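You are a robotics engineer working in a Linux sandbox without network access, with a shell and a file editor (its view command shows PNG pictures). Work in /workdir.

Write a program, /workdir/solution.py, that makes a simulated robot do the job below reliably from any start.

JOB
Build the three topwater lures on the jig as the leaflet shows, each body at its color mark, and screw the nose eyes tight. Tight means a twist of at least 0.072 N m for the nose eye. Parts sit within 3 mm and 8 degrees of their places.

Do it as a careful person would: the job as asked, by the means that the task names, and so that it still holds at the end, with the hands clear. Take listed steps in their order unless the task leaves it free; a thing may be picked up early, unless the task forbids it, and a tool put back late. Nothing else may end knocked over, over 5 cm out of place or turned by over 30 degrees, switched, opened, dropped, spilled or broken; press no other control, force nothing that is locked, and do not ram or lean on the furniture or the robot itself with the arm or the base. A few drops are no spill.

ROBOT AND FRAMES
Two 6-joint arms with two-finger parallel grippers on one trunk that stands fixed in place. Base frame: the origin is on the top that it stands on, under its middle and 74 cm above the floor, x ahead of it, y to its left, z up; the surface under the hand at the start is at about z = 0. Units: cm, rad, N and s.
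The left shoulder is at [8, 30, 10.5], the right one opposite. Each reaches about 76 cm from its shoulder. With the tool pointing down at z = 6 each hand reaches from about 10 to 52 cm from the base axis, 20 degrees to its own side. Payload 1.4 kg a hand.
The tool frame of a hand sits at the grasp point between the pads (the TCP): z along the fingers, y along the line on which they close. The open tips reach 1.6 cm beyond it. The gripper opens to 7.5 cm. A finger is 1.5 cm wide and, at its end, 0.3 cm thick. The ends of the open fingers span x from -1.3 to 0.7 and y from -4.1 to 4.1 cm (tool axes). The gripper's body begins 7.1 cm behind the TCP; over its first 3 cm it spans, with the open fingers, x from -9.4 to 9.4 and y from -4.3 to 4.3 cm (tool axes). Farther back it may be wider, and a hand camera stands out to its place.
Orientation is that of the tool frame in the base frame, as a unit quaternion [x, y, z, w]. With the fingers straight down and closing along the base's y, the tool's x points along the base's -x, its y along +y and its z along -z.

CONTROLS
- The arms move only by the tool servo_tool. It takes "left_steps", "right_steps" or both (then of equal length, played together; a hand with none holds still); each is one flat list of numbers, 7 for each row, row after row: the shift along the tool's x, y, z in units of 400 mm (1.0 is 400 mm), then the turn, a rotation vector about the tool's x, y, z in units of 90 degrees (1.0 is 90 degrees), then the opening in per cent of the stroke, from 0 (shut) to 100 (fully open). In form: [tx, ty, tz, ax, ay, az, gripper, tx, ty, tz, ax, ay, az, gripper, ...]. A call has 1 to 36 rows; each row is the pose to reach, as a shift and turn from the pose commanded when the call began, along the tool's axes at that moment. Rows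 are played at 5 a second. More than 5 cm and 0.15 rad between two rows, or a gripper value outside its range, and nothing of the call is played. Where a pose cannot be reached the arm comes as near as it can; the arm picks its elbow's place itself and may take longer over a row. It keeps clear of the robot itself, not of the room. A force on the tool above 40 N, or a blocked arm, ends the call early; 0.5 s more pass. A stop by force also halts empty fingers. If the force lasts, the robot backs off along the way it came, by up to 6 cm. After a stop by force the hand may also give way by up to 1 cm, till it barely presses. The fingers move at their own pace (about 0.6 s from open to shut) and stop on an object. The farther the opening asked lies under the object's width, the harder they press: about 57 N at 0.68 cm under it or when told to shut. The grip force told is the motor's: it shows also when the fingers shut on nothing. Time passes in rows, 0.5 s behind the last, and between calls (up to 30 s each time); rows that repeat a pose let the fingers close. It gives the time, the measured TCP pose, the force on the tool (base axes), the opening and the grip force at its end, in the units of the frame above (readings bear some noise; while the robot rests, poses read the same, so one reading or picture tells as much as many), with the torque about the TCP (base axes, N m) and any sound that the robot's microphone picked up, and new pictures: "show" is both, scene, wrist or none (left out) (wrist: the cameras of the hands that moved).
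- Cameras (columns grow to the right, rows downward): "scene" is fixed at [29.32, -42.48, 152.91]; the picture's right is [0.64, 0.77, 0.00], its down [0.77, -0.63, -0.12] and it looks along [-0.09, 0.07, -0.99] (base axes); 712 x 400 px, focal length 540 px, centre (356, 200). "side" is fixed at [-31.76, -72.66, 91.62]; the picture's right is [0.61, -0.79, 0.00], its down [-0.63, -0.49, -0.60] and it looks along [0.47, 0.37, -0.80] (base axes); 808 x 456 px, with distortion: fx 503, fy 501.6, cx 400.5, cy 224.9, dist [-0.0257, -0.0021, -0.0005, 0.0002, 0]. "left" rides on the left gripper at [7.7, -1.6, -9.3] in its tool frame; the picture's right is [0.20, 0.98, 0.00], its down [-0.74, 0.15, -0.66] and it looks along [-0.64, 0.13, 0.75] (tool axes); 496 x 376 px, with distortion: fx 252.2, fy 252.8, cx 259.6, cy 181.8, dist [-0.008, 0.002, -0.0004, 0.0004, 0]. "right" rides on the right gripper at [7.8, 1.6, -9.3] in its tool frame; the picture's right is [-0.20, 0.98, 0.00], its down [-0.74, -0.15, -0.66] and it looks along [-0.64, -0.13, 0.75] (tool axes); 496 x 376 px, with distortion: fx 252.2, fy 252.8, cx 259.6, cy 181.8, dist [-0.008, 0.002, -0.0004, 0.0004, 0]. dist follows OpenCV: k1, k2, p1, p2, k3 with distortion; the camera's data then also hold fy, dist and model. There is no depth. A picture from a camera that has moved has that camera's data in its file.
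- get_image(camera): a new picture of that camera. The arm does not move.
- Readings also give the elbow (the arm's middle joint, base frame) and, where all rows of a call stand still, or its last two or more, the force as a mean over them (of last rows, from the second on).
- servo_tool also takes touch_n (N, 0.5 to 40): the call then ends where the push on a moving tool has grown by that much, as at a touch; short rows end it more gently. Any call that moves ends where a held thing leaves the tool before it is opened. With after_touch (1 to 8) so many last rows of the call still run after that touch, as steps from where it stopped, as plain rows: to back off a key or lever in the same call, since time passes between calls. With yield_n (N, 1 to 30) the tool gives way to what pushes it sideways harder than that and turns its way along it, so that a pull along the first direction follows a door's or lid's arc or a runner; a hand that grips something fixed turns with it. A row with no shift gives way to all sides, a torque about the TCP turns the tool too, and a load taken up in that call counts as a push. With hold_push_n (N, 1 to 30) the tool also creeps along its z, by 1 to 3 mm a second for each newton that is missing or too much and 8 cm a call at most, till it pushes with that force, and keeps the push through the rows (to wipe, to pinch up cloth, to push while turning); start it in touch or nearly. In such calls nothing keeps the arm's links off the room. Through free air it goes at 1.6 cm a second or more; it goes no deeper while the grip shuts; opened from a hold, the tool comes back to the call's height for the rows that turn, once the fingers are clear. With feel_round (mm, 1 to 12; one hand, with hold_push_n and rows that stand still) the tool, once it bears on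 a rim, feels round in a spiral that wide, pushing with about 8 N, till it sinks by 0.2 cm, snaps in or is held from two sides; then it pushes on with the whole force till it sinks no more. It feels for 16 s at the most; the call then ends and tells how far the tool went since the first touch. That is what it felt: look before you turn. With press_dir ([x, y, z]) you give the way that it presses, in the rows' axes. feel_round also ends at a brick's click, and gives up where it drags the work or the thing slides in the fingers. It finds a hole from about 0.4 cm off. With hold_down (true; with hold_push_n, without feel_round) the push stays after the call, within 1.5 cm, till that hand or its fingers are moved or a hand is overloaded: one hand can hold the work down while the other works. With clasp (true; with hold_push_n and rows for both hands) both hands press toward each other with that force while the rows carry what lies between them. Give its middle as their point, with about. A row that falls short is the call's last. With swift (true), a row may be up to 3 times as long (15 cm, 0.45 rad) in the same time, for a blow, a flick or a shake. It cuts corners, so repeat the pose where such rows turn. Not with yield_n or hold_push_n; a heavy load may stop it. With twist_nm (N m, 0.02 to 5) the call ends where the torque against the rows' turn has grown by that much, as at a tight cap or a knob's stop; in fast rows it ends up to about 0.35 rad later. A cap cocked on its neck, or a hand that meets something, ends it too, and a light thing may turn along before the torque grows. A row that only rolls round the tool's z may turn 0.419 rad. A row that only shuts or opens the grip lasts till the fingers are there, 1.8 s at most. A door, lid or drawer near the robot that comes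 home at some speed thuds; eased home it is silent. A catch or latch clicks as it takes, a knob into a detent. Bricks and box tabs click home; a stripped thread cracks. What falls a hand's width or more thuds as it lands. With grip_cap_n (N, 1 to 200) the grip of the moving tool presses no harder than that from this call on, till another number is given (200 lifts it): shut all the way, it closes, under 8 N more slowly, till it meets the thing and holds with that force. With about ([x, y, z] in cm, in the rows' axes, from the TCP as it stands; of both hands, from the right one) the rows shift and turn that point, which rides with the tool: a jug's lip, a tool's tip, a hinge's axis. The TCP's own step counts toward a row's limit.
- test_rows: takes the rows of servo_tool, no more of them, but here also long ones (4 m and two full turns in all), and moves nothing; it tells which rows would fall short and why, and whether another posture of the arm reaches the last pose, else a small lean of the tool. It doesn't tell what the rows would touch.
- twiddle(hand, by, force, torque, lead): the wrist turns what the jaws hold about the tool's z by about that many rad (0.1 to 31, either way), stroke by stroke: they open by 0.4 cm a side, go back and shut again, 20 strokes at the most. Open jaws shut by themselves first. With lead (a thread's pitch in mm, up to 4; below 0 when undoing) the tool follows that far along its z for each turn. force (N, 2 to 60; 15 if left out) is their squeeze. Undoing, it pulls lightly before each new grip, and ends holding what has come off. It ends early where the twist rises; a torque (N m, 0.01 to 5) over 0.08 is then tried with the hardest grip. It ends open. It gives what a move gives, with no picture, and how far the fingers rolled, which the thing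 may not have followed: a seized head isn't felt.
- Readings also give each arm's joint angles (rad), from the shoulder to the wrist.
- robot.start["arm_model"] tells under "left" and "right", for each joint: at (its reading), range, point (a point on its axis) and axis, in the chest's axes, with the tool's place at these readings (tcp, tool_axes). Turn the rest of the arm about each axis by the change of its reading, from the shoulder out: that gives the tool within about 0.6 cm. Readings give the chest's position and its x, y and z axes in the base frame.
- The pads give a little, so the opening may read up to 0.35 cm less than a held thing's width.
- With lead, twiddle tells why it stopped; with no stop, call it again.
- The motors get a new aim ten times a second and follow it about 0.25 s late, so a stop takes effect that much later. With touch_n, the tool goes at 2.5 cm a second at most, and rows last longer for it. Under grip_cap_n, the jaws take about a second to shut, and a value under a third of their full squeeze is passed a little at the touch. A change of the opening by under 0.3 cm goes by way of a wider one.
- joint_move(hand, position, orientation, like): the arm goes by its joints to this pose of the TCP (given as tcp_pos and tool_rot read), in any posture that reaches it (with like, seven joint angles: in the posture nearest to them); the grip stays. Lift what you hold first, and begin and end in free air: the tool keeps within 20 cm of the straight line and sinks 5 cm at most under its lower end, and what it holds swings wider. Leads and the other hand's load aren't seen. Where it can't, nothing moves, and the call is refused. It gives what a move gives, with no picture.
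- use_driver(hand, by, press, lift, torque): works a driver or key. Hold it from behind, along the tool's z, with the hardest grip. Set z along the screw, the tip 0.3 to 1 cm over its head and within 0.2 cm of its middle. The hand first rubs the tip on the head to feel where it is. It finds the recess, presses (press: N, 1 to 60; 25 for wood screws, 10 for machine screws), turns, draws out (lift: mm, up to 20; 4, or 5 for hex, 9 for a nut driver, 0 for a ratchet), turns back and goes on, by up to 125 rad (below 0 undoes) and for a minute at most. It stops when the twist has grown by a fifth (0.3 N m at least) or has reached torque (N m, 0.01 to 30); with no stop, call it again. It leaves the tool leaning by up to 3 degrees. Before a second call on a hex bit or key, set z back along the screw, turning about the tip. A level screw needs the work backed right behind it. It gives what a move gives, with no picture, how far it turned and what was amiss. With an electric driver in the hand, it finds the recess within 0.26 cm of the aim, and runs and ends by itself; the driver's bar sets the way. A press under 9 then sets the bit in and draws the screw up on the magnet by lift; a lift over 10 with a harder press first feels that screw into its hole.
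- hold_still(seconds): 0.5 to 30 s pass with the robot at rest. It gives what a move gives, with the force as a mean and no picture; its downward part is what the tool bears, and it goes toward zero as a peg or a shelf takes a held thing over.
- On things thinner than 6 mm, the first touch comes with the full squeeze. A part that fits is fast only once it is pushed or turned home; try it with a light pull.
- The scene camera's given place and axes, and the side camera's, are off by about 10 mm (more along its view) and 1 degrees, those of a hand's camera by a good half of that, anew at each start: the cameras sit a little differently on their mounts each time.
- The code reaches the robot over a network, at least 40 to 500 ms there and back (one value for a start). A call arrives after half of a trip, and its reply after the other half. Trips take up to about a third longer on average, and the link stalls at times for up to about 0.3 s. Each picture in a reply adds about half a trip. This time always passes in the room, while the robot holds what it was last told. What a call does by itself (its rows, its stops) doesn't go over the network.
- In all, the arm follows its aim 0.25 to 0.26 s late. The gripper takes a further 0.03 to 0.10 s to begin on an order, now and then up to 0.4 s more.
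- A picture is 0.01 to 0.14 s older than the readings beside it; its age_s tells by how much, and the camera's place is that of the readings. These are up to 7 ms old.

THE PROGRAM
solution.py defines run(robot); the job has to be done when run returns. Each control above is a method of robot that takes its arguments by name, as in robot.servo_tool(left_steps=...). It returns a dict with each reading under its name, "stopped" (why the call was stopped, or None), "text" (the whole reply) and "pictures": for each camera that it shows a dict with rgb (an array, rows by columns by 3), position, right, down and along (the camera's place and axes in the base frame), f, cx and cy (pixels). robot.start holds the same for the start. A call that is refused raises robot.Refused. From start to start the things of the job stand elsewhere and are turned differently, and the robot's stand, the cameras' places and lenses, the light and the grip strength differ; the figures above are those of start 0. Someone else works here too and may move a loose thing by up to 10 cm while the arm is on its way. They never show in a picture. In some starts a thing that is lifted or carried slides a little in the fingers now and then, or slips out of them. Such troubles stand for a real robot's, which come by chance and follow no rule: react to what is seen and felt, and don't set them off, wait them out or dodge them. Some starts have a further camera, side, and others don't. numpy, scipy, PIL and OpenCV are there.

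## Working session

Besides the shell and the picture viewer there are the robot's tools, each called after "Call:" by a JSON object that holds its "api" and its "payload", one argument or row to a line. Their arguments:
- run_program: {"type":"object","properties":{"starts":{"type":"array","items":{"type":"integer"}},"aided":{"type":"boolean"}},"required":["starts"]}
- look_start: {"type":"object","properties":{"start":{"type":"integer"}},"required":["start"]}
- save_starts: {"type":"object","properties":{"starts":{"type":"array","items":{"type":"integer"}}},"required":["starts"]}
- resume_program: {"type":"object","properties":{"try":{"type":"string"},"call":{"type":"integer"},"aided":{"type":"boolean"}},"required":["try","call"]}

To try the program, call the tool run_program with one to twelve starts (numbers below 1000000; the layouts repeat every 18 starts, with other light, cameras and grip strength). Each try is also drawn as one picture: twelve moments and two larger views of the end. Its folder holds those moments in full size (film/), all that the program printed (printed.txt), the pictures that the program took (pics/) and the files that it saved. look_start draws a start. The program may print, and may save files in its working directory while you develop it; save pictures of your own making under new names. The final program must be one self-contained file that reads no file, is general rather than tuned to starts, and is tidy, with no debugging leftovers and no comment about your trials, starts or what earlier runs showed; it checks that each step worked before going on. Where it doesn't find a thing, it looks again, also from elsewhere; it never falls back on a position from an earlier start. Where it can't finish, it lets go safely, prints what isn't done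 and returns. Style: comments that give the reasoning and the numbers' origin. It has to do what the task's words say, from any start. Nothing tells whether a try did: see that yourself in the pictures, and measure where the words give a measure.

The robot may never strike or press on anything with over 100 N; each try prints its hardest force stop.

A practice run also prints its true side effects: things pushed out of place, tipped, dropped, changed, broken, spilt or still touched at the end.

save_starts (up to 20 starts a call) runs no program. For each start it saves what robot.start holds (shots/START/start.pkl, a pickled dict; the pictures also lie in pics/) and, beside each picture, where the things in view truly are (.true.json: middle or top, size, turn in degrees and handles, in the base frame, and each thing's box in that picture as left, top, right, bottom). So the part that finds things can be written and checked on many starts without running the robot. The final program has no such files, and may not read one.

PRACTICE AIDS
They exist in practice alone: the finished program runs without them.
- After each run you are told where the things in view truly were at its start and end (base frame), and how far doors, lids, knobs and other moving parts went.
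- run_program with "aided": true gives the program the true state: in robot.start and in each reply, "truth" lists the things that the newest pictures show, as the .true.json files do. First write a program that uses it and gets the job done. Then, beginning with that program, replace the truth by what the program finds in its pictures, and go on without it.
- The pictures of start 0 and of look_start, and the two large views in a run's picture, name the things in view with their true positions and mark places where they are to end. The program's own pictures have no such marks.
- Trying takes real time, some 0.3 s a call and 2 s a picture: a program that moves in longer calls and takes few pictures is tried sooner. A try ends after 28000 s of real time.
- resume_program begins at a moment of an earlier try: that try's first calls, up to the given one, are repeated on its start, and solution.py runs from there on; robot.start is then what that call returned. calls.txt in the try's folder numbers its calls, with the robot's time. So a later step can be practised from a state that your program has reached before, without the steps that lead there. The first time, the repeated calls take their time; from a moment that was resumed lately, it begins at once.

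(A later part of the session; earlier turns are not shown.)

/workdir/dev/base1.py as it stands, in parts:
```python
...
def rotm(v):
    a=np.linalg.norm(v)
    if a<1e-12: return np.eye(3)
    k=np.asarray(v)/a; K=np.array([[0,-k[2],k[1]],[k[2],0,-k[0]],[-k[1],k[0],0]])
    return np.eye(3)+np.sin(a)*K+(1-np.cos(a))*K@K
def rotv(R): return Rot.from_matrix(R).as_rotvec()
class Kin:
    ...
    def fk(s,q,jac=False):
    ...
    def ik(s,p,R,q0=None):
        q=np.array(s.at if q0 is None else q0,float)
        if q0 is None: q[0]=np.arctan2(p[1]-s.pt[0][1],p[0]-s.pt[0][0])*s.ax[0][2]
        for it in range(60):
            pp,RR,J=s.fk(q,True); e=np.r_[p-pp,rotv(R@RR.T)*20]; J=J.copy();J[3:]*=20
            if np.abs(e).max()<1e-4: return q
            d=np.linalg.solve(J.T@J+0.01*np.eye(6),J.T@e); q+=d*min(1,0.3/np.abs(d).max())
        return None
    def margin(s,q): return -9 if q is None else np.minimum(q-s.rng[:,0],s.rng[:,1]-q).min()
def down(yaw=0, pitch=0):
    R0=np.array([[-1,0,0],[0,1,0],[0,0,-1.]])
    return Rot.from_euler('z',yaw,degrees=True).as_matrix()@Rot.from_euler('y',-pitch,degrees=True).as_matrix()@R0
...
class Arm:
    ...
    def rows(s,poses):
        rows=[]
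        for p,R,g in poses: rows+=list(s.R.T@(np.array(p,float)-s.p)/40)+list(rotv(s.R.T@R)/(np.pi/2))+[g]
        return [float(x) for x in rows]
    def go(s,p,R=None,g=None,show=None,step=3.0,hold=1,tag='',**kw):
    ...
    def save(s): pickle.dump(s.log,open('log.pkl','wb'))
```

View /workdir/pics/a.png

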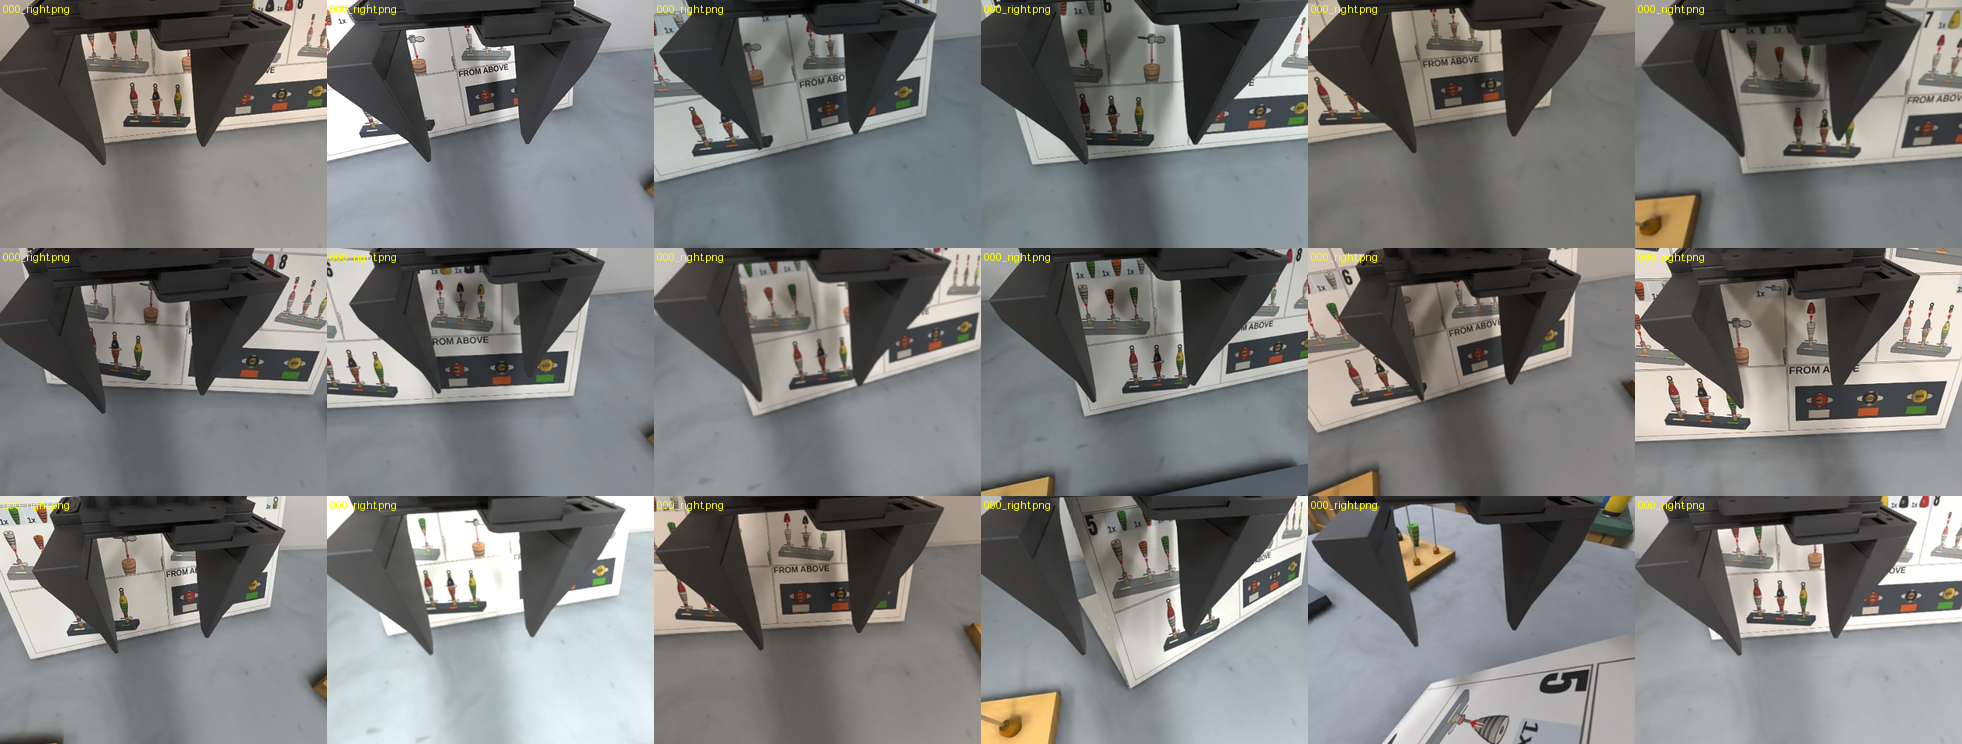

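```bash
cd /workdir; cat dev/base1.py > solution.py; cat >> solution.py <<'EOF'
import io,contextlib,time
def run(robot):
    a=Arm(robot); K=a.K
    out=[]
    def rep(tag):
        r=a.last; q=np.array(r['right_joint angles'])[K.idx]
        qc=K.ik(a.p,a.R,q)
        out.append(f"{tag:8s} t={r['time']} e={np.array(r['right_tcp_pos'])-a.p} dq={((qc-q)*1000).round(0)} F={r['right_force']} M={r['right_moment']}")
    with contextlib.redirect_stdout(io.StringIO()):
        p0=np.array([22,-35,17.]);R0=down(0,15)
        a.last=robot.joint_move(hand='right',position=list(p0),orientation=list(Rot.from_matrix(R0).as_quat())); a.p=p0;a.R=R0; rep('jm')
        out.append(a.last['text'])
        for i in range(2): a.go(p0,hold=0); rep('same')
        a.last=robot.hold_still(seconds=3); rep('still')
        a.go(p0,hold=10); rep('hold10')
        for ax in range(3):
            for d in [0.1,0.2,0.3,0.4,0.3,0.2,0.1,0,-0.1,0]:
                a.go(p0+d*np.eye(3)[ax],hold=0); rep(f'{ax} {d}')
        for trial in range(3):
            a.go(p0+np.random.randn(3)*2);a.go(p0); rep('back')
            q0=K.ik(p0,R0); d=np.array([0.006,0.018,0.02,0.014,0.013,0.012])
            poses=[K.fk(q0+d*f)+(100,) for f in [1,-1,.7,-.7,.4,-.4,0]]
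            a.last=robot.servo_tool(right_steps=a.rows(poses)); rep('dither')
    print('\n'.join(out))
EOF
```

```text
(no output)
```

Call:
{"api": "run_program", "payload": {
  "starts": [1]
}}

```text
start 1: the program ran to its end; ended at 59 s after 44 calls; force stops 0; side effects: none; picture: runs/005_start1/film.png
truly, at the start (base frame, cm): lure jig middle [21.0, -35.0, 1.1], turned -90.0 degrees; lure shaft middle [25.6, -0.5, 7.2], turned -96.0 degrees; propeller middle [30.8, -63.5, 3.2], turned -71.0 degrees; red bead middle [22.1, -59.4, 3.3], turned -71.0 degrees; white lure body middle [18.5, -6.3, 4.3], turned -96.0 degrees; red lure head middle [11.4, -12.2, 3.4], turned -96.0 degrees; lure shaft middle [25.0, -6.9, 7.2], turned -96.0 degrees; propeller middle [33.0, -69.9, 3.2], turned -71.0 degrees; red bead middle [24.1, -65.5, 3.3], turned -71.0 degrees; orange lure body middle [17.9, -12.8, 3.8], turned -96.0 degrees; propeller middle [36.8, -61.5, 3.2], turned -71.0 degrees; black lure head middle [12.7, 0.8, 3.4], turned -96.0 degrees; lure shaft middle [24.3, -13.4, 7.2], turned -96.0 degrees; propeller middle [39.0, -67.9, 3.2], turned -71.0 degrees; red bead middle [26.2, -71.7, 3.3], turned -71.0 degrees; green lure body middle [19.1, 0.2, 4.3], turned -96.0 degrees
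truly, at the end (base frame, cm): lure jig middle [21.0, -35.0, 1.1], turned -90.0 degrees; lure shaft middle [25.6, -0.5, 7.2], turned -96.0 degrees; propeller middle [30.8, -63.5, 3.2], turned -71.0 degrees; red bead middle [22.1, -59.4, 3.3], turned -71.0 degrees; white lure body middle [18.5, -6.3, 4.3], turned -96.0 degrees; red lure head middle [11.4, -12.2, 3.4], turned -96.0 degrees; lure shaft middle [25.0, -6.9, 7.2], turned -96.0 degrees; propeller middle [33.0, -69.9, 3.2], turned -71.0 degrees; red bead middle [24.1, -65.5, 3.3], turned -71.0 degrees; orange lure body middle [17.9, -12.8, 3.8], turned -96.0 degrees; propeller middle [36.8, -61.5, 3.2], turned -71.0 degrees; black lure head middle [12.7, 0.8, 3.4], turned -96.0 degrees; lure shaft middle [24.3, -13.4, 7.2], turned -96.0 degrees; propeller middle [39.0, -67.9, 3.2], turned -71.0 degrees; red bead middle [26.2, -71.7, 3.3], turned -71.0 degrees; green lure body middle [19.1, 0.2, 4.3], turned -96.0 degrees
.26  0.03] dq=[ 9. -4.  2. -1. -4. 12.] F=[0.1, -1.9, 1.3] M=[-0.03, 0.07, 0.02]
1 0.3    t=27.5 e=[ 0.   -0.17  0.03] dq=[ 4. -2.  1. -1. -3.  7.] F=[0.1, -0.5, -0.6] M=[-0.06, 0.0, 0.0]
1 0.2    t=28.7 e=[-0.01 -0.09  0.02] dq=[-2. -1.  1. -1. -7.  1.] F=[0.6, 0.0, 1.2] M=[-0.07, 0.03, -0.02]
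1 0.1    t=29.8 e=[-0.05 -0.07  0.02] dq=[-1. -0.  0. -1. -6. -3.] F=[1.3, 0.7, 0.4] M=[-0.05, 0.02, -0.05]
1 0      t=30.9 e=[-0.05 -0.03  0.04] dq=[-4.  1. -1. -1. -8. -6.] F=[0.7, 1.3, 0.9] M=[0.0, 0.01, -0.07]
1 -0.1   t=32.0 e=[-0.07 -0.06  0.02] dq=[-3.  2. -1. -2. -7. -5.] F=[0.6, 0.7, 0.8] M=[-0.06, 0.02, -0.04]
1 0      t=33.1 e=[-0.07 -0.13  0.02] dq=[ 1.  1. -1. -1. -6. -1.] F=[0.9, 0.1, 0.2] M=[0.03, 0.02, -0.03]
2 0.1    t=34.2 e=[-0.08 -0.15 -0.07] dq=[ 3.  2. -5.  2. -6.  1.] F=[-0.9, 0.1, -2.5] M=[-0.02, 0.0, -0.08]
2 0.2    t=35.3 e=[-0.06 -0.15 -0.16] dq=[  3.   3. -10.   6.  -6.   1.] F=[-2.4, 2.3, -4.9] M=[-0.04, 0.05, -0.04]
2 0.3    t=36.4 e=[-0.06 -0.13 -0.26] dq=[  1.   4. -15.   9.  -6.  -1.] F=[-0.2, 0.6, -1.7] M=[-0.04, -0.03, -0.02]
2 0.4    t=37.5 e=[ 0.   -0.12 -0.19] dq=[  1.   6. -12.  11.  -6.  -1.] F=[-2.2, 0.7, -4.5] M=[-0.06, -0.1, 0.0]
2 0.3    t=38.5 e=[ 0.02 -0.11 -0.08] dq=[-0.  4. -8.  9. -6. -1.] F=[-0.8, 0.4, -1.9] M=[-0.02, -0.01, 0.0]
2 0.2    t=39.6 e=[ 0.02 -0.11  0.02] dq=[-0.  3. -3.  6. -6. -1.] F=[-0.5, -0.3, -0.3] M=[-0.1, 0.01, -0.02]
2 0.1    t=40.7 e=[ 0.03 -0.1   0.12] dq=[-0.  2.  2.  2. -6. -1.] F=[-0.6, -0.1, 1.5] M=[-0.05, 0.03, -0.01]
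2 0      t=41.9 e=[ 0.   -0.14  0.19] dq=[ 1.  1.  4. -1. -6. -1.] F=[1.3, 0.0, 1.7] M=[-0.02, 0.03, -0.02]
2 -0.1   t=43.0 e=[-0.05 -0.11  0.15] dq=[ 1.  0.  6. -5. -6. -1.] F=[0.1, -0.7, 2.0] M=[-0.03, 0.04, -0.01]
2 0      t=44.0 e=[-0.05 -0.14  0.05] dq=[ 3.  1.  1. -1. -6.  1.] F=[-1.1, 0.8, -1.2] M=[-0.04, 0.09, -0.05]
back     t=46.7 e=[-0.05 -0.01  0.16] dq=[-6.  1.  4. -4. -8. -8.] F=[0.5, 0.9, 1.7] M=[0.0, 0.04, -0.03]
dither   t=49.0 e=[-0.07  0.03 -0.02] dq=[-2. -1. -1. -3. -3. -1.] F=[-0.9, 0.4, -0.7] M=[-0.03, 0.02, -0.03]
back     t=51.6 e=[-0.22  0.06 -0.24] dq=[ -0.   3. -12.  -1.  -1.  -1.] F=[0.0, 1.1, -0.6] M=[-0.03, 0.04, -0.02]
dither   t=53.9 e=[-0.03  0.04  0.01] dq=[-4. -1. -1. -1. -3. -1.] F=[0.2, -2.1, 1.7] M=[0.03, -0.02, 0.06]
back     t=56.9 e=[-0.17  0.05 -0.33] dq=[  7.  -2. -12.  -1.   9.  13.] F=[-0.9, -1.0, -2.9] M=[0.03, -0.04, 0.04]
dither   t=59.2 e=[-0.06 -0.03 -0.02] dq=[ 3.  3. -3.  1.  1.  3.] F=[-0.4, 0.3, -0.2] M=[-0.03, 0.02, 0.0]
```

```bash
cd /workdir; grep -v -E '^(left|chest)' runs/005_start1/printed.txt | head -38
```

```text
jm       t=1.6 e=[-0.06 -0.04  0.01] dq=[ -7.  -9.   6.  -8. -15. -11.] F=[4.7, 0.8, 3.5] M=[-0.02, 0.11, -0.1]
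time: 1.6
right_tcp_pos: [21.94, -35.04, 17.01]
right_tool_rot: [0.003, 0.992, -0.004, 0.123]
right_force: [4.7, 0.8, 3.5]
right_moment: [-0.02, 0.11, -0.1]
right_width: 7.48
right_grip_force: 0.1
right_joint angles: [-0.297, -0.435, 0.0, 1.965, 1.372, 1.508, -0.283]
right_elbow: [-2.85, -27.28, 34.36]
same     t=2.7 e=[-0.13  0.    0.06] dq=[ -6.  -4.   4.  -8. -10.  -8.] F=[1.3, 0.8, 1.4] M=[-0.02, 0.07, -0.1]
same     t=3.8 e=[-0.13  0.    0.06] dq=[ -6.  -4.   4.  -8. -10.  -8.] F=[1.9, 0.6, 1.9] M=[-0.02, 0.09, -0.05]
still    t=7.7 e=[-0.14  0.    0.05] dq=[ -6.  -4.   2.  -8. -10.  -8.] F=[1.8, 0.2, 1.6] M=[-0.03, 0.07, -0.06]
hold10   t=10.8 e=[-0.15  0.    0.04] dq=[ -6.  -2.   2.  -8. -10.  -8.] F=[1.2, 0.2, 2.3] M=[-0.04, 0.06, -0.01]
0 0.1    t=11.9 e=[-0.24 -0.01  0.04] dq=[ -2.  -0.   1. -10.  -9.  -6.] F=[0.6, 0.5, 0.2] M=[-0.04, 0.06, -0.03]
0 0.2    t=13.0 e=[-0.19 -0.03  0.08] dq=[-2.  3. -1. -7. -9. -5.] F=[0.5, 0.5, 1.6] M=[-0.03, 0.06, -0.01]
0 0.3    t=14.1 e=[-0.28  0.    0.08] dq=[-2.  7. -3. -9. -8. -3.] F=[-0.4, 0.5, 0.7] M=[-0.04, 0.08, -0.01]
0 0.4    t=15.2 e=[-0.34 -0.03  0.07] dq=[ 1. 10. -5. -8. -8. -1.] F=[-0.1, 1.0, 0.9] M=[-0.03, 0.09, -0.02]
0 0.3    t=16.3 e=[-0.24 -0.03  0.07] dq=[-1.  7. -3. -7. -8. -3.] F=[-1.2, 0.5, 0.6] M=[-0.01, 0.12, -0.03]
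0 0.2    t=17.4 e=[-0.14 -0.02  0.07] dq=[-2.  3. -1. -5. -9. -5.] F=[0.6, 0.4, 0.9] M=[0.0, 0.07, -0.04]
0 0.1    t=18.5 e=[-0.06 -0.04  0.07] dq=[-2. -0.  1. -3. -9. -6.] F=[2.1, 0.9, 0.8] M=[0.01, 0.08, -0.03]
0 0      t=19.6 e=[ 0.04 -0.03  0.07] dq=[ -6.  -4.   2.  -1. -10.  -8.] F=[1.0, 0.3, 0.1] M=[-0.03, 0.02, -0.03]
0 -0.1   t=20.8 e=[ 0.13 -0.05  0.07] dq=[ -6.  -7.   4.   0. -10.  -8.] F=[1.2, 0.0, 1.2] M=[-0.03, 0.03, -0.07]
0 0      t=21.9 e=[ 0.03 -0.05  0.07] dq=[ -4.  -4.   2.  -1. -10.  -6.] F=[1.6, 0.4, 1.3] M=[-0.06, 0.06, -0.03]
1 0.1    t=23.0 e=[ 0.04 -0.13  0.07] dq=[-0. -5.  3. -1. -8. -1.] F=[0.6, -1.2, 0.6] M=[0.01, 0.03, -0.05]
1 0.2    t=24.1 e=[ 0.04 -0.19  0.07] dq=[ 4. -4.  4. -1. -7.  5.] F=[1.4, -0.4, 0.8] M=[-0.04, 0.08, 0.01]
1 0.3    t=25.2 e=[ 0.01 -0.19  0.03] dq=[ 4. -2.  1.  1. -5.  7.] F=[-1.7, -1.1, 0.5] M=[-0.01, 0.07, 0.08]
1 0.4    t=26.4 e=[ 0.   -0.26  0.03] dq=[ 9. -4.  2. -1. -4. 12.] F=[0.1, -1.9, 1.3] M=[-0.03, 0.07, 0.02]
1 0.3    t=27.5 e=[ 0.   -0.17  0.03] dq=[ 4. -2.  1. -1. -3.  7.] F=[0.1, -0.5, -0.6] M=[-0.06, 0.0, 0.0]
1 0.2    t=28.7 e=[-0.01 -0.09  0.02] dq=[-2. -1.  1. -1. -7.  1.] F=[0.6, 0.0, 1.2] M=[-0.07, 0.03, -0.02]
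1 0.1    t=29.8 e=[-0.05 -0.07  0.02] dq=[-1. -0.  0. -1. -6. -3.] F=[1.3, 0.7, 0.4] M=[-0.05, 0.02, -0.05]
1 0      t=30.9 e=[-0.05 -0.03  0.04] dq=[-4.  1. -1. -1. -8. -6.] F=[0.7, 1.3, 0.9] M=[0.0, 0.01, -0.07]
1 -0.1   t=32.0 e=[-0.07 -0.06  0.02] dq=[-3.  2. -1. -2. -7. -5.] F=[0.6, 0.7, 0.8] M=[-0.06, 0.02, -0.04]
1 0      t=33.1 e=[-0.07 -0.13  0.02] dq=[ 1.  1. -1. -1. -6. -1.] F=[0.9, 0.1, 0.2] M=[0.03, 0.02, -0.03]
2 0.1    t=34.2 e=[-0.08 -0.15 -0.07] dq=[ 3.  2. -5.  2. -6.  1.] F=[-0.9, 0.1, -2.5] M=[-0.02, 0.0, -0.08]
2 0.2    t=35.3 e=[-0.06 -0.15 -0.16] dq=[  3.   3. -10.   6.  -6.   1.] F=[-2.4, 2.3, -4.9] M=[-0.04, 0.05, -0.04]
2 0.3    t=36.4 e=[-0.06 -0.13 -0.26] dq=[  1.   4. -15.   9.  -6.  -1.] F=[-0.2, 0.6, -1.7] M=[-0.04, -0.03, -0.02]
2 0.4    t=37.5 e=[ 0.   -0.12 -0.19] dq=[  1.   6. -12.  11.  -6.  -1.] F=[-2.2, 0.7, -4.5] M=[-0.06, -0.1, 0.0]
```

```bash
cd /workdir
cat dev/base1.py > solution.py; cat >> solution.py <<'EOF'
import io,contextlib,time
def run(robot):
    a=Arm(robot); K=a.K
    th=robot.start['truth']; th=th['things'] if isinstance(th,dict) else th
    f=lambda n:[t for t in th if t['name']==n]
    jig=f('lure jig')[0]; J=np.array(jig['centre']); jy=jig['yaw']
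    A=np.array(f('white lure body')[0]['centre']); ay=f('white lure body')[0]['yaw']
    B=np.mean([t['centre'] for t in f('propeller')],0); by=f('propeller')[0]['yaw']
    B=B+rotm([0,0,np.radians(by)])@[-3.3,-3.3,0]
    az=lambda p:np.degrees(np.arctan2(p[1]+30,p[0]-6))
    dv=lambda y:np.array([np.cos(np.radians(y)),np.sin(np.radians(y)),0])
    def go(p,R,g=100,show='wrist',tag=''):
        q=K.ik(np.array(p,float),R)
        if K.margin(q)<0.02: print('skip',tag,p); return
        if not robot.test_rows(right_steps=a.rows([(a.p+(np.array(p)-a.p)*t,a.R@rotm(rotv(a.R.T@R)*t),g) for t in np.linspace(0.1,1,10)])).get('every row is in reach',False) and 0: pass
        tr=robot.test_rows(right_steps=a.rows([(a.p+(np.array(p)-a.p)*t,a.R@rotm(rotv(a.R.T@R)*t),g) for t in np.linspace(0.1,1,10)]))
        if 'fall short' in tr['text']: print('skip2',tag,p); return
        a.go(p,R,g,show=show,tag=tag,hold=3)
    def at(P,z): return np.r_[P[:2],z]
    go(at(a.p,22),down(az(a.p),22),show='none')
    j0=az(J)
    go(at(J,21),down(j0,20),show='both',tag='jig')
    go(at(J,15),down(j0,0),tag='jig')
    go(at(J,9)+dv(j0)*1,down(j0,0),tag='jig')
    go(at(J,6)+dv(j0)*1,down(j0,0),g=50,tag='jig')
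    go(at(J,8),down(j0-30,10),g=0,tag='jig')
    go(at(J,17),down(j0-30,10),g=20,tag='jig')
    go(at(J,17),down(j0+45,15),g=36,tag='jig')
    go(at(J,8),down(j0+55,15),g=70,tag='jig')
    go(at(J,14),down(j0-70,15),g=15,tag='jig')
    go(at(J,22),down(j0,22),show='none')
    for P,nm in [(B,'B'),(A,'A')]:
        y=az(P); r=np.hypot(P[0]-6,P[1]+30); pt=max(10,(r-36)*1.6+10)
        go(at(P,22)-dv(y)*6,down(y,pt+15),show='both',tag=nm)
        go(at(P,17.5)-dv(y)*3,down(y,pt),tag=nm)
        go(at(P,17.5),down(y+25,pt),g=0,tag=nm)
        go(at(P,17.5)-dv(y)*3,down(y-25,pt),g=50,tag=nm)
        if nm=='B':
            go(at(P,9)-dv(y)*3,down(y-25,pt),g=100,tag=nm)
            go(at(P,8)+dv(y)*3,down(y,pt),g=40,tag=nm)
            go(at(P,8)-dv(y)*4,down(y+20,pt),g=100,tag=nm)
            go(at(P,22)-dv(y)*6,down(y,pt+15),show='none')
            go(at(J,22),down(j0,22),show='none')
        else:
            u=dv(ay+90)
            go(at(P,17.5)-u*3,down(y-10,pt),g=60,show='none')
            go(at(P,9.5)-u*3,down(y-10,pt),g=60,tag=nm)
            go(at(P,9.5)-u*6,down(y-30,pt),g=60,tag=nm)
            go(at(P,17.5)-u*3,down(y-10,pt),g=60,show='none')
    a.log.append(dict(start=robot.start,truth=dict(J=J,jy=jy,A=A,ay=ay,B=B,by=by)))
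    a.save()
    print('\n'*60)
EOF
```

```text
(no output)
```

Call:
{"api": "run_program", "payload": {
  "starts": [0,3,13,16],
  "aided": true
}}

```text
start 0: the program ran to its end; ended at 77 s after 84 calls; force stops 0; side effects: none; picture: runs/006_start0/film.png
truly, at the start (base frame, cm): lure jig middle [21.0, -35.0, 1.1], turned -90.0 degrees; lure shaft middle [29.9, -2.9, 7.2], turned -109.0 degrees; propeller middle [19.5, -66.6, 3.2], turned -95.0 degrees; red bead middle [13.1, -59.4, 3.3], turned -95.0 degrees; white lure body middle [21.6, -6.9, 4.3], turned -109.0 degrees; red lure head middle [13.4, -11.0, 3.4], turned -109.0 degrees; lure shaft middle [27.8, -9.1, 7.2], turned -109.0 degrees; propeller middle [18.9, -73.4, 3.2], turned -95.0 degrees; red bead middle [12.5, -65.8, 3.3], turned -95.0 degrees; orange lure body middle [19.5, -13.1, 3.8], turned -109.0 degrees; propeller middle [25.8, -67.2, 3.2], turned -95.0 degrees; black lure head middle [17.6, 1.3, 3.4], turned -109.0 degrees; lure shaft middle [25.6, -15.2, 7.2], turned -109.0 degrees; propeller middle [25.2, -74.0, 3.2], turned -95.0 degrees; red bead middle [12.0, -72.3, 3.3], turned -95.0 degrees; green lure body middle [23.7, -0.8, 4.3], turned -109.0 degrees
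truly, at the end (base frame, cm): lure jig middle [21.0, -35.0, 1.1], turned -90.0 degrees; lure shaft middle [29.9, -2.9, 7.2], turned -109.0 degrees; propeller middle [19.5, -66.6, 3.2], turned -95.0 degrees; red bead middle [13.1, -59.4, 3.3], turned -95.0 degrees; white lure body middle [21.6, -6.9, 4.3], turned -109.0 degrees; red lure head middle [13.4, -11.0, 3.4], turned -109.0 degrees; lure shaft middle [27.8, -9.1, 7.2], turned -109.0 degrees; propeller middle [18.9, -73.4, 3.2], turned -95.0 degrees; red bead middle [12.5, -65.8, 3.3], turned -95.0 degrees; orange lure body middle [19.5, -13.1, 3.8], turned -109.0 degrees; propeller middle [25.8, -67.2, 3.2], turned -95.0 degrees; black lure head middle [17.6, 1.3, 3.4], turned -109.0 degrees; lure shaft middle [25.6, -15.2, 7.2], turned -109.0 degrees; propeller middle [25.2, -74.0, 3.2], turned -95.0 degrees; red bead middle [12.0, -72.3, 3.3], turned -95.0 degrees; green lure body middle [23.7, -0.8, 4.3], turned -109.0 degrees
49] F [0.4, -0.1, -1.9] w 7.5 None []
jig cmd [ 21. -35.  21.] got [21.36, -35.35, 21.18] F [1.4, 0.3, 1.5] w 7.5 None []
jig cmd [ 21. -35.  15.] got [20.96, -35.04, 15.26] F [-0.5, -0.9, 1.9] w 7.5 None []
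jig cmd [ 21.949 -35.316   9.   ] got [21.96, -35.28, 9.41] F [-0.3, -0.8, 1.7] w 7.5 None []
jig cmd [ 21.949 -35.316   6.   ] got [22.07, -35.31, 6.28] F [-1.2, -1.0, 0.8] w 3.77 None []
jig cmd [ 21. -35.   8.] got [21.48, -34.88, 8.24] F [1.6, 0.5, 1.1] w 0.01 None []
jig cmd [ 21. -35.  17.] got [21.13, -34.8, 16.88] F [-1.8, 0.0, -3.7] w 1.51 None []
jig cmd [ 21. -35.  17.] got [21.31, -35.25, 17.07] F [1.7, -1.2, 2.0] w 2.69 None []
jig cmd [ 21. -35.   8.] got [20.76, -35.1, 8.18] F [1.7, -0.7, 1.0] w 5.22 None []
jig cmd [ 21. -35.  14.] got [20.99, -34.82, 13.8] F [-2.1, 0.1, -1.9] w 1.14 None []
 cmd [ 21. -35.  22.] got [21.09, -35.12, 21.89] F [-0.9, 1.7, -3.1] w 7.5 None []
B cmd [ 17.3   -61.086  22.   ] got [17.41, -60.62, 21.75] F [-1.2, 3.7, -2.8] w 7.5 None []
B cmd [ 18.325 -63.905  17.5  ] got [18.44, -63.82, 17.62] F [-1.9, 4.5, -3.3] w 7.5 None []
B cmd [ 19.35  -66.725  17.5  ] got [19.2, -66.64, 17.64] F [-1.9, 3.5, -1.5] w 0.02 None []
B cmd [ 18.325 -63.905  17.5  ] got [18.5, -64.11, 17.18] F [1.8, -4.2, 3.2] w 3.79 None []
B cmd [ 18.325 -63.905   9.   ] got [18.32, -63.82, 8.62] F [0.9, -3.9, 0.9] w 7.48 None []
B cmd [ 20.375 -69.544   8.   ] got [20.11, -69.54, 8.22] F [-2.3, 5.1, -2.2] w 3.07 None []
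B cmd [ 17.984 -62.966   8.   ] got [17.99, -63.09, 7.71] F [1.8, -3.6, 1.6] w 7.46 None []
 cmd [ 17.3   -61.086  22.   ] got [17.58, -61.24, 21.34] F [-0.1, -1.9, -1.7] w 7.46 None []
 cmd [ 21. -35.  22.] got [21.24, -34.9, 22.18] F [1.9, -2.1, 2.0] w 7.46 None []
A cmd [ 18.242 -11.872  22.   ] got [18.05, -12.28, 21.71] F [-0.7, -2.0, -2.6] w 7.46 None []
A cmd [19.921 -9.386 17.5  ] got [19.98, -9.46, 17.37] F [-1.9, -1.2, -3.1] w 7.46 None []
A cmd [21.6 -6.9 17.5] got [21.82, -7.17, 17.42] F [-1.6, -2.8, -2.8] w 0.0 None []
A cmd [19.921 -9.386 17.5  ] got [19.99, -8.86, 17.44] F [1.8, 3.1, 2.6] w 3.8 None []
 cmd [18.763 -5.923 17.5  ] got [18.67, -6.23, 17.51] F [-1.0, -3.9, -2.0] w 4.48 None []
A cmd [18.763 -5.923  9.5  ] got [18.8, -5.99, 9.75] F [1.2, 2.5, 1.9] w 4.48 None []
A cmd [15.927 -4.947  9.5  ] got [15.98, -4.8, 9.31] F [1.1, 1.2, 0.4] w 4.48 None []
 cmd [18.763 -5.923 17.5  ] got [18.74, -6.06, 17.36] F [-2.0, -3.3, -2.7] w 4.48 None []

start 3: the program ran to its end; ended at 91 s after 84 calls; force stops 0; side effects: none; picture: runs/006_start3/film.png
truly, at the start (base frame, cm): lure jig middle [21.0, -35.0, 1.1], turned -90.0 degrees; lure shaft middle [26.8, -1.6, 7.2], turned -78.0 degrees; propeller middle [29.1, -64.8, 3.2], turned -99.0 degrees; red bead middle [23.2, -57.1, 3.3], turned -99.0 degrees; white lure body middle [21.8, -9.3, 4.3], turned -78.0 degrees; red lure head middle [16.8, -17.0, 3.4], turned -78.0 degrees; lure shaft middle [28.2, -7.9, 7.2], turned -78.0 degrees; propeller middle [28.1, -71.5, 3.2], turned -99.0 degrees; red bead middle [22.2, -63.5, 3.3], turned -99.0 degrees; orange lure body middle [23.1, -15.6, 3.8], turned -78.0 degrees; propeller middle [35.4, -65.7, 3.2], turned -99.0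 degrees; black lure head middle [14.1, -4.2, 3.4], turned -78.0 degrees; lure shaft middle [29.5, -14.3, 7.2], turned -78.0 degrees; propeller middle [34.3, -72.4, 3.2], turned -99.0 degrees; red bead middle [21.3, -69.9, 3.3], turned -99.0 degrees; green lure body middle [20.5, -2.9, 4.3], turned -78.0 degrees
truly, at the end (base frame, cm): lure jig middle [21.0, -35.0, 1.1], turned -90.0 degrees; lure shaft middle [26.8, -1.6, 7.2], turned -78.0 degrees; propeller middle [29.1, -64.8, 3.2], turned -99.0 degrees; red bead middle [23.2, -57.1, 3.3], turned -99.0 degrees; white lure body middle [21.8, -9.3, 4.3], turned -78.0 degrees; red lure head middle [16.8, -17.0, 3.4], turned -78.0 degrees; lure shaft middle [28.2, -7.9, 7.2], turned -78.0 degrees; propeller middle [28.1, -71.5, 3.2], turned -99.0 degrees; red bead middle [22.2, -63.5, 3.3], turned -99.0 degrees; orange lure body middle [23.1, -15.6, 3.8], turned -78.0 degrees; propeller middle [35.4, -65.7, 3.2], turned -99.0 degrees; black lure head middle [14.1, -4.2, 3.4], turned -78.0 degrees; lure shaft middle [29.5, -14.3, 7.2], turned -78.0 degrees; propeller middle [34.3, -72.4, 3.2], turned -99.0 degrees; red bead middle [21.3, -69.9, 3.3], turned -99.0 degrees; green lure body middle [20.5, -2.9, 4.3], turned -78.0 degrees
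4.2, -0.6, 3.9] w 7.52 None []
jig cmd [ 21. -35.  21.] got [21.27, -35.12, 21.11] F [2.4, 0.8, 2.2] w 7.52 None []
jig cmd [ 21. -35.  15.] got [20.96, -35.13, 15.25] F [0.3, 1.3, 1.3] w 7.52 None []
jig cmd [ 21.949 -35.316   9.   ] got [21.84, -35.47, 9.23] F [-0.2, 0.0, 1.1] w 7.52 None []
jig cmd [ 21.949 -35.316   6.   ] got [21.94, -35.46, 6.37] F [-0.3, -0.7, 0.2] w 3.81 None []
jig cmd [ 21. -35.   8.] got [21.45, -34.94, 8.17] F [2.8, 0.1, 1.2] w 0.0 None []
jig cmd [ 21. -35.  17.] got [21.09, -34.82, 16.88] F [-1.4, 0.7, -2.1] w 1.49 None []
jig cmd [ 21. -35.  17.] got [21.23, -35.24, 17.05] F [1.5, 0.0, 0.9] w 2.69 None []
jig cmd [ 21. -35.   8.] got [20.94, -35.27, 8.06] F [0.0, 1.1, 0.6] w 5.2 None []
jig cmd [ 21. -35.  14.] got [20.98, -34.9, 13.76] F [-1.7, -0.1, -2.2] w 1.18 None []
 cmd [ 21. -35.  22.] got [21.07, -35.21, 21.74] F [0.5, 1.5, -2.0] w 7.5 None []
B cmd [ 25.677 -59.817  22.   ] got [25.64, -59.39, 21.93] F [-1.7, 2.2, -1.3] w 7.5 None []
B cmd [ 27.329 -62.32   17.5  ] got [27.43, -62.22, 17.65] F [-1.6, 2.2, -1.9] w 7.5 None []
B cmd [ 28.982 -64.824  17.5  ] got [29.02, -64.76, 17.74] F [-2.0, 5.9, -2.8] w 0.0 None []
B cmd [ 27.329 -62.32   17.5  ] got [27.59, -62.62, 17.04] F [2.1, -5.2, 1.7] w 3.77 None []
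B cmd [ 27.329 -62.32    9.   ] got [27.39, -62.43, 8.72] F [2.2, -3.1, 2.1] w 7.49 None []
B cmd [ 30.634 -67.328   8.   ] got [30.66, -67.35, 8.34] F [-2.1, 4.8, -1.9] w 2.94 None []
B cmd [ 26.779 -61.486   8.   ] got [26.87, -61.55, 7.53] F [2.8, -2.3, 0.9] w 7.51 None []
 cmd [ 25.677 -59.817  22.   ] got [25.73, -59.96, 21.48] F [0.2, -1.9, 0.1] w 7.51 None []
 cmd [ 21. -35.  22.] got [21.37, -35.11, 22.14] F [0.7, -1.2, 1.8] w 7.51 None []
A cmd [ 18.16  -14.069  22.   ] got [18.0, -14.48, 21.73] F [-1.1, -0.6, -2.5] w 7.51 None []
A cmd [ 19.98  -11.685  17.5  ] got [20.01, -11.76, 17.37] F [-1.2, -2.0, -2.6] w 7.51 None []
A cmd [21.8 -9.3 17.5] got [21.91, -9.53, 17.47] F [-1.0, -1.9, -1.6] w 0.0 None []
A cmd [ 19.98  -11.685  17.5  ] got [20.04, -11.28, 17.43] F [0.7, 2.3, 0.9] w 3.8 None []
 cmd [18.866 -9.924 17.5  ] got [18.9, -10.35, 17.42] F [-0.5, -1.3, -1.6] w 4.5 None []
A cmd [18.866 -9.924  9.5  ] got [19.03, -9.97, 9.68] F [1.2, 2.1, 0.7] w 4.5 None []
A cmd [ 15.931 -10.547   9.5  ] got [16.06, -10.19, 9.54] F [2.3, 1.9, 1.0] w 4.5 None []
 cmd [18.866 -9.924 17.5  ] got [18.9, -10.07, 17.44] F [-1.3, -1.1, -2.1] w 4.5 None []

start 13: the program ran to its end; ended at 72 s after 84 calls; force stops 0; side effects: none; picture: runs/006_start13/film.png
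truly, at the start (base frame, cm): lure jig middle [26.0, -35.0, 1.1], turned -90.0 degrees; lure shaft middle [26.4, -1.1, 7.2], turned -79.0 degrees; propeller middle [22.4, -64.0, 3.2], turned -84.0 degrees; red bead middle [14.7, -58.0, 3.3], turned -84.0 degrees; white lure body middle [21.3, -8.8, 4.3], turned -79.0 degrees; red lure head middle [16.3, -16.4, 3.4], turned -79.0 degrees; lure shaft middle [27.7, -7.5, 7.2], turned -79.0 degrees; propeller middle [23.0, -70.7, 3.2], turned -84.0 degrees; red bead middle [15.4, -64.5, 3.3], turned -84.0 degrees; orange lure body middle [22.6, -15.1, 3.8], turned -79.0 degrees; propeller middle [28.6, -63.4, 3.2], turned -84.0 degrees; black lure head middle [13.7, -3.7, 3.4], turned -79.0 degrees; lure shaft middle [29.0, -13.8, 7.2], turned -79.0 degrees; propeller middle [29.3, -70.1, 3.2], turned -84.0 degrees; red bead middle [16.0, -70.9, 3.3], turned -84.0 degrees; green lure body middle [20.0, -2.4, 4.3], turned -79.0 degrees
truly, at the end (base frame, cm): lure jig middle [26.0, -35.0, 1.1], turned -90.0 degrees; lure shaft middle [26.4, -1.1, 7.2], turned -79.0 degrees; propeller middle [22.4, -64.0, 3.2], turned -84.0 degrees; red bead middle [14.7, -58.0, 3.3], turned -84.0 degrees; white lure body middle [21.3, -8.8, 4.3], turned -79.0 degrees; red lure head middle [16.3, -16.4, 3.4], turned -79.0 degrees; lure shaft middle [27.7, -7.5, 7.2], turned -79.0 degrees; propeller middle [23.0, -70.7, 3.2], turned -84.0 degrees; red bead middle [15.4, -64.5, 3.3], turned -84.0 degrees; orange lure body middle [22.6, -15.1, 3.8], turned -79.0 degrees; propeller middle [28.6, -63.4, 3.2], turned -84.0 degrees; black lure head middle [13.7, -3.7, 3.4], turned -79.0 degrees; lure shaft middle [29.0, -13.8, 7.2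], turned -79.0 degrees; propeller middle [29.3, -70.1, 3.2], turned -84.0 degrees; red bead middle [16.0, -70.9, 3.3], turned -84.0 degrees; green lure body middle [20.0, -2.4, 4.3], turned -79.0 degrees
 1.0, -1.9] w 7.51 None []
jig cmd [ 26. -35.  21.] got [26.46, -35.08, 21.19] F [2.5, 1.4, 1.8] w 7.51 None []
jig cmd [ 26. -35.  15.] got [26.35, -35.09, 15.18] F [0.2, 0.6, 1.0] w 7.51 None []
jig cmd [ 26.97  -35.243   9.   ] got [27.14, -35.26, 9.31] F [-0.4, 0.9, 1.8] w 7.51 None []
jig cmd [ 26.97  -35.243   6.   ] got [27.15, -35.31, 6.35] F [-0.4, 0.6, 1.5] w 3.78 None []
jig cmd [ 26. -35.   8.] got [26.18, -34.87, 7.91] F [2.9, -0.7, -0.5] w 0.0 None []
jig cmd [ 26. -35.  17.] got [26.01, -34.99, 17.0] F [-2.4, 0.8, -2.7] w 1.5 None []
jig cmd [ 26. -35.  17.] got [26.31, -35.23, 17.04] F [0.5, -0.9, 1.7] w 2.73 None []
jig cmd [ 26. -35.   8.] got [26.0, -35.1, 8.25] F [1.9, 0.0, 1.0] w 5.19 None []
jig cmd [ 26. -35.  14.] got [25.99, -34.93, 13.83] F [-2.5, -1.0, -2.2] w 1.13 None []
 cmd [ 26. -35.  22.] got [26.13, -35.16, 21.84] F [-0.4, 0.9, -1.9] w 7.49 None []
B cmd [ 19.625 -58.693  22.   ] got [19.63, -58.19, 21.84] F [-0.1, 2.7, -2.2] w 7.49 None []
B cmd [ 20.911 -61.403  17.5  ] got [21.02, -61.31, 17.48] F [-2.0, 3.7, -3.4] w 7.49 None []
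B cmd [ 22.198 -64.113  17.5  ] got [22.12, -64.2, 17.67] F [-1.9, 3.4, -1.8] w 0.01 None []
B cmd [ 20.911 -61.403  17.5  ] got [21.2, -61.48, 17.21] F [1.2, -3.0, 1.1] w 3.79 None []
B cmd [ 20.911 -61.403   9.   ] got [20.98, -61.45, 8.84] F [2.9, -3.6, 1.2] w 7.51 None []
B cmd [ 23.485 -66.823   8.   ] got [23.4, -66.85, 8.23] F [-2.4, 5.4, -1.6] w 3.04 None []
B cmd [ 20.482 -60.5     8.   ] got [20.55, -60.73, 7.82] F [1.6, -3.9, 1.2] w 7.47 None []
 cmd [ 19.625 -58.693  22.   ] got [20.02, -58.72, 21.44] F [0.0, -0.1, -2.9] w 7.47 None []
 cmd [ 26. -35.  22.] got [26.39, -35.16, 22.21] F [1.6, -0.8, 1.2] w 7.47 None []
A cmd [ 17.789 -13.665  22.   ] got [17.42, -13.96, 21.69] F [-0.8, -2.4, -2.7] w 7.47 None []
A cmd [ 19.544 -11.233  17.5  ] got [19.34, -11.38, 17.34] F [-2.3, -2.6, -2.6] w 7.47 None []
A cmd [21.3 -8.8 17.5] got [21.24, -8.94, 17.39] F [-2.5, -2.1, -2.6] w 0.01 None []
A cmd [ 19.544 -11.233  17.5  ] got [19.7, -10.76, 17.37] F [1.6, 3.3, 1.1] w 3.8 None []
 cmd [18.355 -9.372 17.5  ] got [18.29, -9.79, 17.42] F [-0.7, -3.0, -1.7] w 4.48 None []
A cmd [18.355 -9.372  9.5  ] got [18.39, -9.44, 9.54] F [2.0, 2.1, 1.6] w 4.48 None []
A cmd [15.41  -9.945  9.5  ] got [15.49, -9.63, 9.41] F [2.1, 3.0, 1.4] w 4.48 None []
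 cmd [18.355 -9.372 17.5  ] got [18.31, -9.36, 17.45] F [-1.5, -1.4, -2.0] w 4.48 None []

start 16: the program ran to its end; ended at 80 s after 84 calls; force stops 0; side effects: none; picture: runs/006_start16/film.png
truly, at the start (base frame, cm): lure jig middle [31.1, -32.5, 1.1], turned 135.0 degrees; lure shaft middle [50.1, -63.7, 7.2], turned 134.0 degrees; propeller middle [15.6, -7.6, 3.2], turned 135.0 degrees; red bead middle [25.3, -7.4, 3.3], turned 135.0 degrees; white lure body middle [50.3, -54.5, 4.3], turned 134.0 degrees; red lure head middle [50.5, -45.3, 3.4], turned 134.0 degrees; lure shaft middle [45.6, -59.0, 7.2], turned 134.0 degrees; propeller middle [10.8, -2.8, 3.2], turned 135.0 degrees; red bead middle [20.7, -2.8, 3.3], turned 135.0 degrees; orange lure body middle [45.8, -49.8, 3.8], turned 134.0 degrees; propeller middle [11.1, -12.1, 3.2], turned 135.0 degrees; black lure head middle [59.5, -54.7, 3.4], turned 134.0 degrees; lure shaft middle [41.1, -54.3, 7.2], turned 134.0 degrees; propeller middle [6.3, -7.3, 3.2], turned 135.0 degrees; red bead middle [16.1, 1.8, 3.3], turned 135.0 degrees; green lure body middle [54.8, -59.2, 4.3], turned 134.0 degrees
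truly, at the end (base frame, cm): lure jig middle [31.1, -32.5, 1.1], turned 135.0 degrees; lure shaft middle [50.1, -63.7, 7.2], turned 134.0 degrees; propeller middle [15.6, -7.6, 3.2], turned 135.0 degrees; red bead middle [25.3, -7.4, 3.3], turned 135.0 degrees; white lure body middle [50.3, -54.5, 4.3], turned 134.0 degrees; red lure head middle [50.5, -45.3, 3.4], turned 134.0 degrees; lure shaft middle [45.6, -59.0, 7.2], turned 134.0 degrees; propeller middle [10.8, -2.8, 3.2], turned 135.0 degrees; red bead middle [20.7, -2.8, 3.3], turned 135.0 degrees; orange lure body middle [45.8, -49.8, 3.8], turned 134.0 degrees; propeller middle [11.1, -12.1, 3.2], turned 135.0 degrees; black lure head middle [59.5, -54.7, 3.4], turned 134.0 degrees; lure shaft middle [41.1, -54.3, 7.2], turned 134.0 degrees; propeller middle [6.3, -7.3, 3.2], turned 135.0 degrees; red bead middle [16.1, 1.8, 3.3], turned 135.0 degrees; green lure body middle [54.8, -59.2, 4.3], turned 134.0 degrees
 []
jig cmd [ 31.1 -32.5  21. ] got [30.92, -32.49, 20.92] F [-2.1, 0.1, -3.1] w 7.49 None []
jig cmd [ 31.1 -32.5  15. ] got [31.02, -32.5, 14.96] F [-3.0, 0.6, -2.7] w 7.49 None []
jig cmd [ 32.095 -32.599   9.   ] got [32.13, -32.65, 9.38] F [-0.3, -0.3, 1.7] w 7.49 None []
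jig cmd [ 32.095 -32.599   6.   ] got [32.11, -32.73, 6.46] F [0.9, -0.3, 2.2] w 3.8 None []
jig cmd [ 31.1 -32.5   8. ] got [31.16, -32.3, 7.91] F [2.8, 0.9, 1.4] w 0.0 None []
jig cmd [ 31.1 -32.5  17. ] got [31.18, -32.35, 16.86] F [-2.7, 0.5, -2.2] w 1.51 None []
jig cmd [ 31.1 -32.5  17. ] got [31.5, -32.78, 16.97] F [3.3, -1.2, 1.2] w 2.69 None []
jig cmd [ 31.1 -32.5   8. ] got [31.01, -32.5, 8.34] F [0.4, -0.5, 0.6] w 5.19 None []
jig cmd [ 31.1 -32.5  14. ] got [31.04, -32.39, 13.86] F [-3.7, 0.1, -2.0] w 1.15 None []
 cmd [ 31.1 -32.5  22. ] got [31.43, -32.53, 21.6] F [-1.0, 0.2, -3.7] w 7.49 None []
B cmd [ 13.263 -12.969  22.   ] got [13.02, -13.27, 21.91] F [1.8, -1.9, -1.8] w 7.49 None []
B cmd [ 14.44 -10.21  17.5 ] got [14.18, -10.49, 17.38] F [-2.1, -1.4, -1.9] w 7.49 None []
B cmd [15.617 -7.45  17.5  ] got [15.64, -7.8, 17.4] F [-0.2, -2.5, -2.8] w 0.0 None []
B cmd [ 14.44 -10.21  17.5 ] got [14.36, -9.62, 17.51] F [0.7, 2.5, 1.3] w 3.79 None []
B cmd [ 14.44 -10.21   9.  ] got [14.28, -10.28, 9.23] F [0.4, 2.4, 1.8] w 7.48 None []
B cmd [16.794 -4.69   8.   ] got [16.66, -5.39, 7.9] F [-0.7, -2.5, -0.6] w 3.0 None []
B cmd [ 14.048 -11.129   8.   ] got [14.42, -10.7, 8.06] F [2.0, 3.1, 1.0] w 7.41 None []
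 cmd [ 13.263 -12.969  22.   ] got [13.1, -12.74, 21.58] F [1.9, -0.5, -3.7] w 7.41 None []
 cmd [ 31.1 -32.5  22. ] got [30.59, -32.34, 21.76] F [-2.8, 1.4, -3.3] w 7.41 None []
A cmd [ 45.049 -51.596  22.   ] got [44.69, -51.1, 21.79] F [-2.9, 1.8, -1.8] w 7.41 None []
A cmd [ 47.675 -53.048  17.5  ] got [47.58, -52.82, 17.66] F [-5.1, 3.1, -3.6] w 7.41 None []
A cmd [ 50.3 -54.5  17.5] got [50.25, -54.4, 17.83] F [-4.3, 4.0, -3.9] w 0.0 None []
A cmd [ 47.675 -53.048  17.5  ] got [48.04, -53.32, 16.9] F [4.4, -2.8, 1.8] w 3.8 None []
 cmd [ 52.458 -52.416  17.5  ] got [52.28, -52.74, 17.86] F [-6.4, 3.1, -4.7] w 4.49 None []
A cmd [ 52.458 -52.416   9.5  ] got [52.21, -52.79, 8.59] F [6.2, -2.8, 1.7] w 4.49 None []
A cmd [ 54.616 -50.332   9.5  ] got [54.49, -50.44, 9.73] F [-7.0, 1.9, -1.9] w 4.49 None []
 cmd [ 52.458 -52.416  17.5  ] got [52.64, -52.59, 17.12] F [-3.5, 2.1, -3.5] w 4.49 None []
```

```bash
cd /workdir
cat > dev/zoom.py <<'EOF'
import cv2,numpy as np
def zoom(img,box,k,grid=10,gamma=1.0):
    x0,y0,x1,y1=box
    c=np.ascontiguousarray(img[y0:y1,x0:x1]); c=(255*(c/255.)**gamma).astype(np.uint8)
    z=cv2.resize(c,None,fx=k,fy=k,interpolation=cv2.INTER_CUBIC)
    if grid:
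        for x in range((x0//grid+1)*grid,x1,grid):
            X=int((x-x0+.5)*k); cv2.line(z,(X,0),(X,8),(255,255,0),1)
            if x%(2*grid)==0: cv2.putText(z,str(x),(X-12,20),0,0.4,(255,255,0))
        for y in range((y0//grid+1)*grid,y1,grid):
            Y=int((y-y0+.5)*k); cv2.line(z,(0,Y),(8,Y),(255,255,0),1)
            if y%(2*grid)==0: cv2.putText(z,str(y),(10,Y+4),0,0.4,(255,255,0))
    return z
def save(name,ims,cols=None):
    if not isinstance(ims,list): ims=[ims]
    cols=cols or len(ims)
    h=max(i.shape[0] for i in ims);w=max(i.shape[1] for i in ims)
    W=np.zeros((h*((len(ims)+cols-1)//cols),w*min(cols,len(ims)),3),np.uint8)
    for n,i in enumerate(ims): W[h*(n//cols):h*(n//cols)+i.shape[0],w*(n%cols):w*(n%cols)+i.shape[1]]=i
    cv2.imwrite(name,W[...,::-1])
EOF
python3 - <<'EOF'
import sys;sys.path.insert(0,'dev')
from zoom import *
import pickle
L=pickle.load(open('runs/006_start13/log.pkl','rb'))
P=[l for l in L[:-1] if 'right' in l['r']['pictures']]
print([(i,l['tag'],l['g']) for i,l in enumerate(P)])
save('pics/a.png',[zoom(P[1]['r']['pictures']['right']['rgb'],(40,100,496,376),3,gamma=0.6),],1)
save('pics/b.png',[zoom(P[i]['r']['pictures']['right']['rgb'],(160,110,400,376),3,gamma=0.6) for i in (5,6)],2)
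EOF
```

```text
[(0, 'jig', 100), (1, 'jig', 100), (2, 'jig', 100), (3, 'jig', 50), (4, 'jig', 0), (5, 'jig', 20), (6, 'jig', 36), (7, 'jig', 70), (8, 'jig', 15), (9, 'B', 100), (10, 'B', 100), (11, 'B', 0), (12, 'B', 50), (13, 'B', 100), (14, 'B', 40), (15, 'B', 100), (16, 'A', 100), (17, 'A', 100), (18, 'A', 0), (19, 'A', 50), (20, 'A', 60), (21, 'A', 60)]
```

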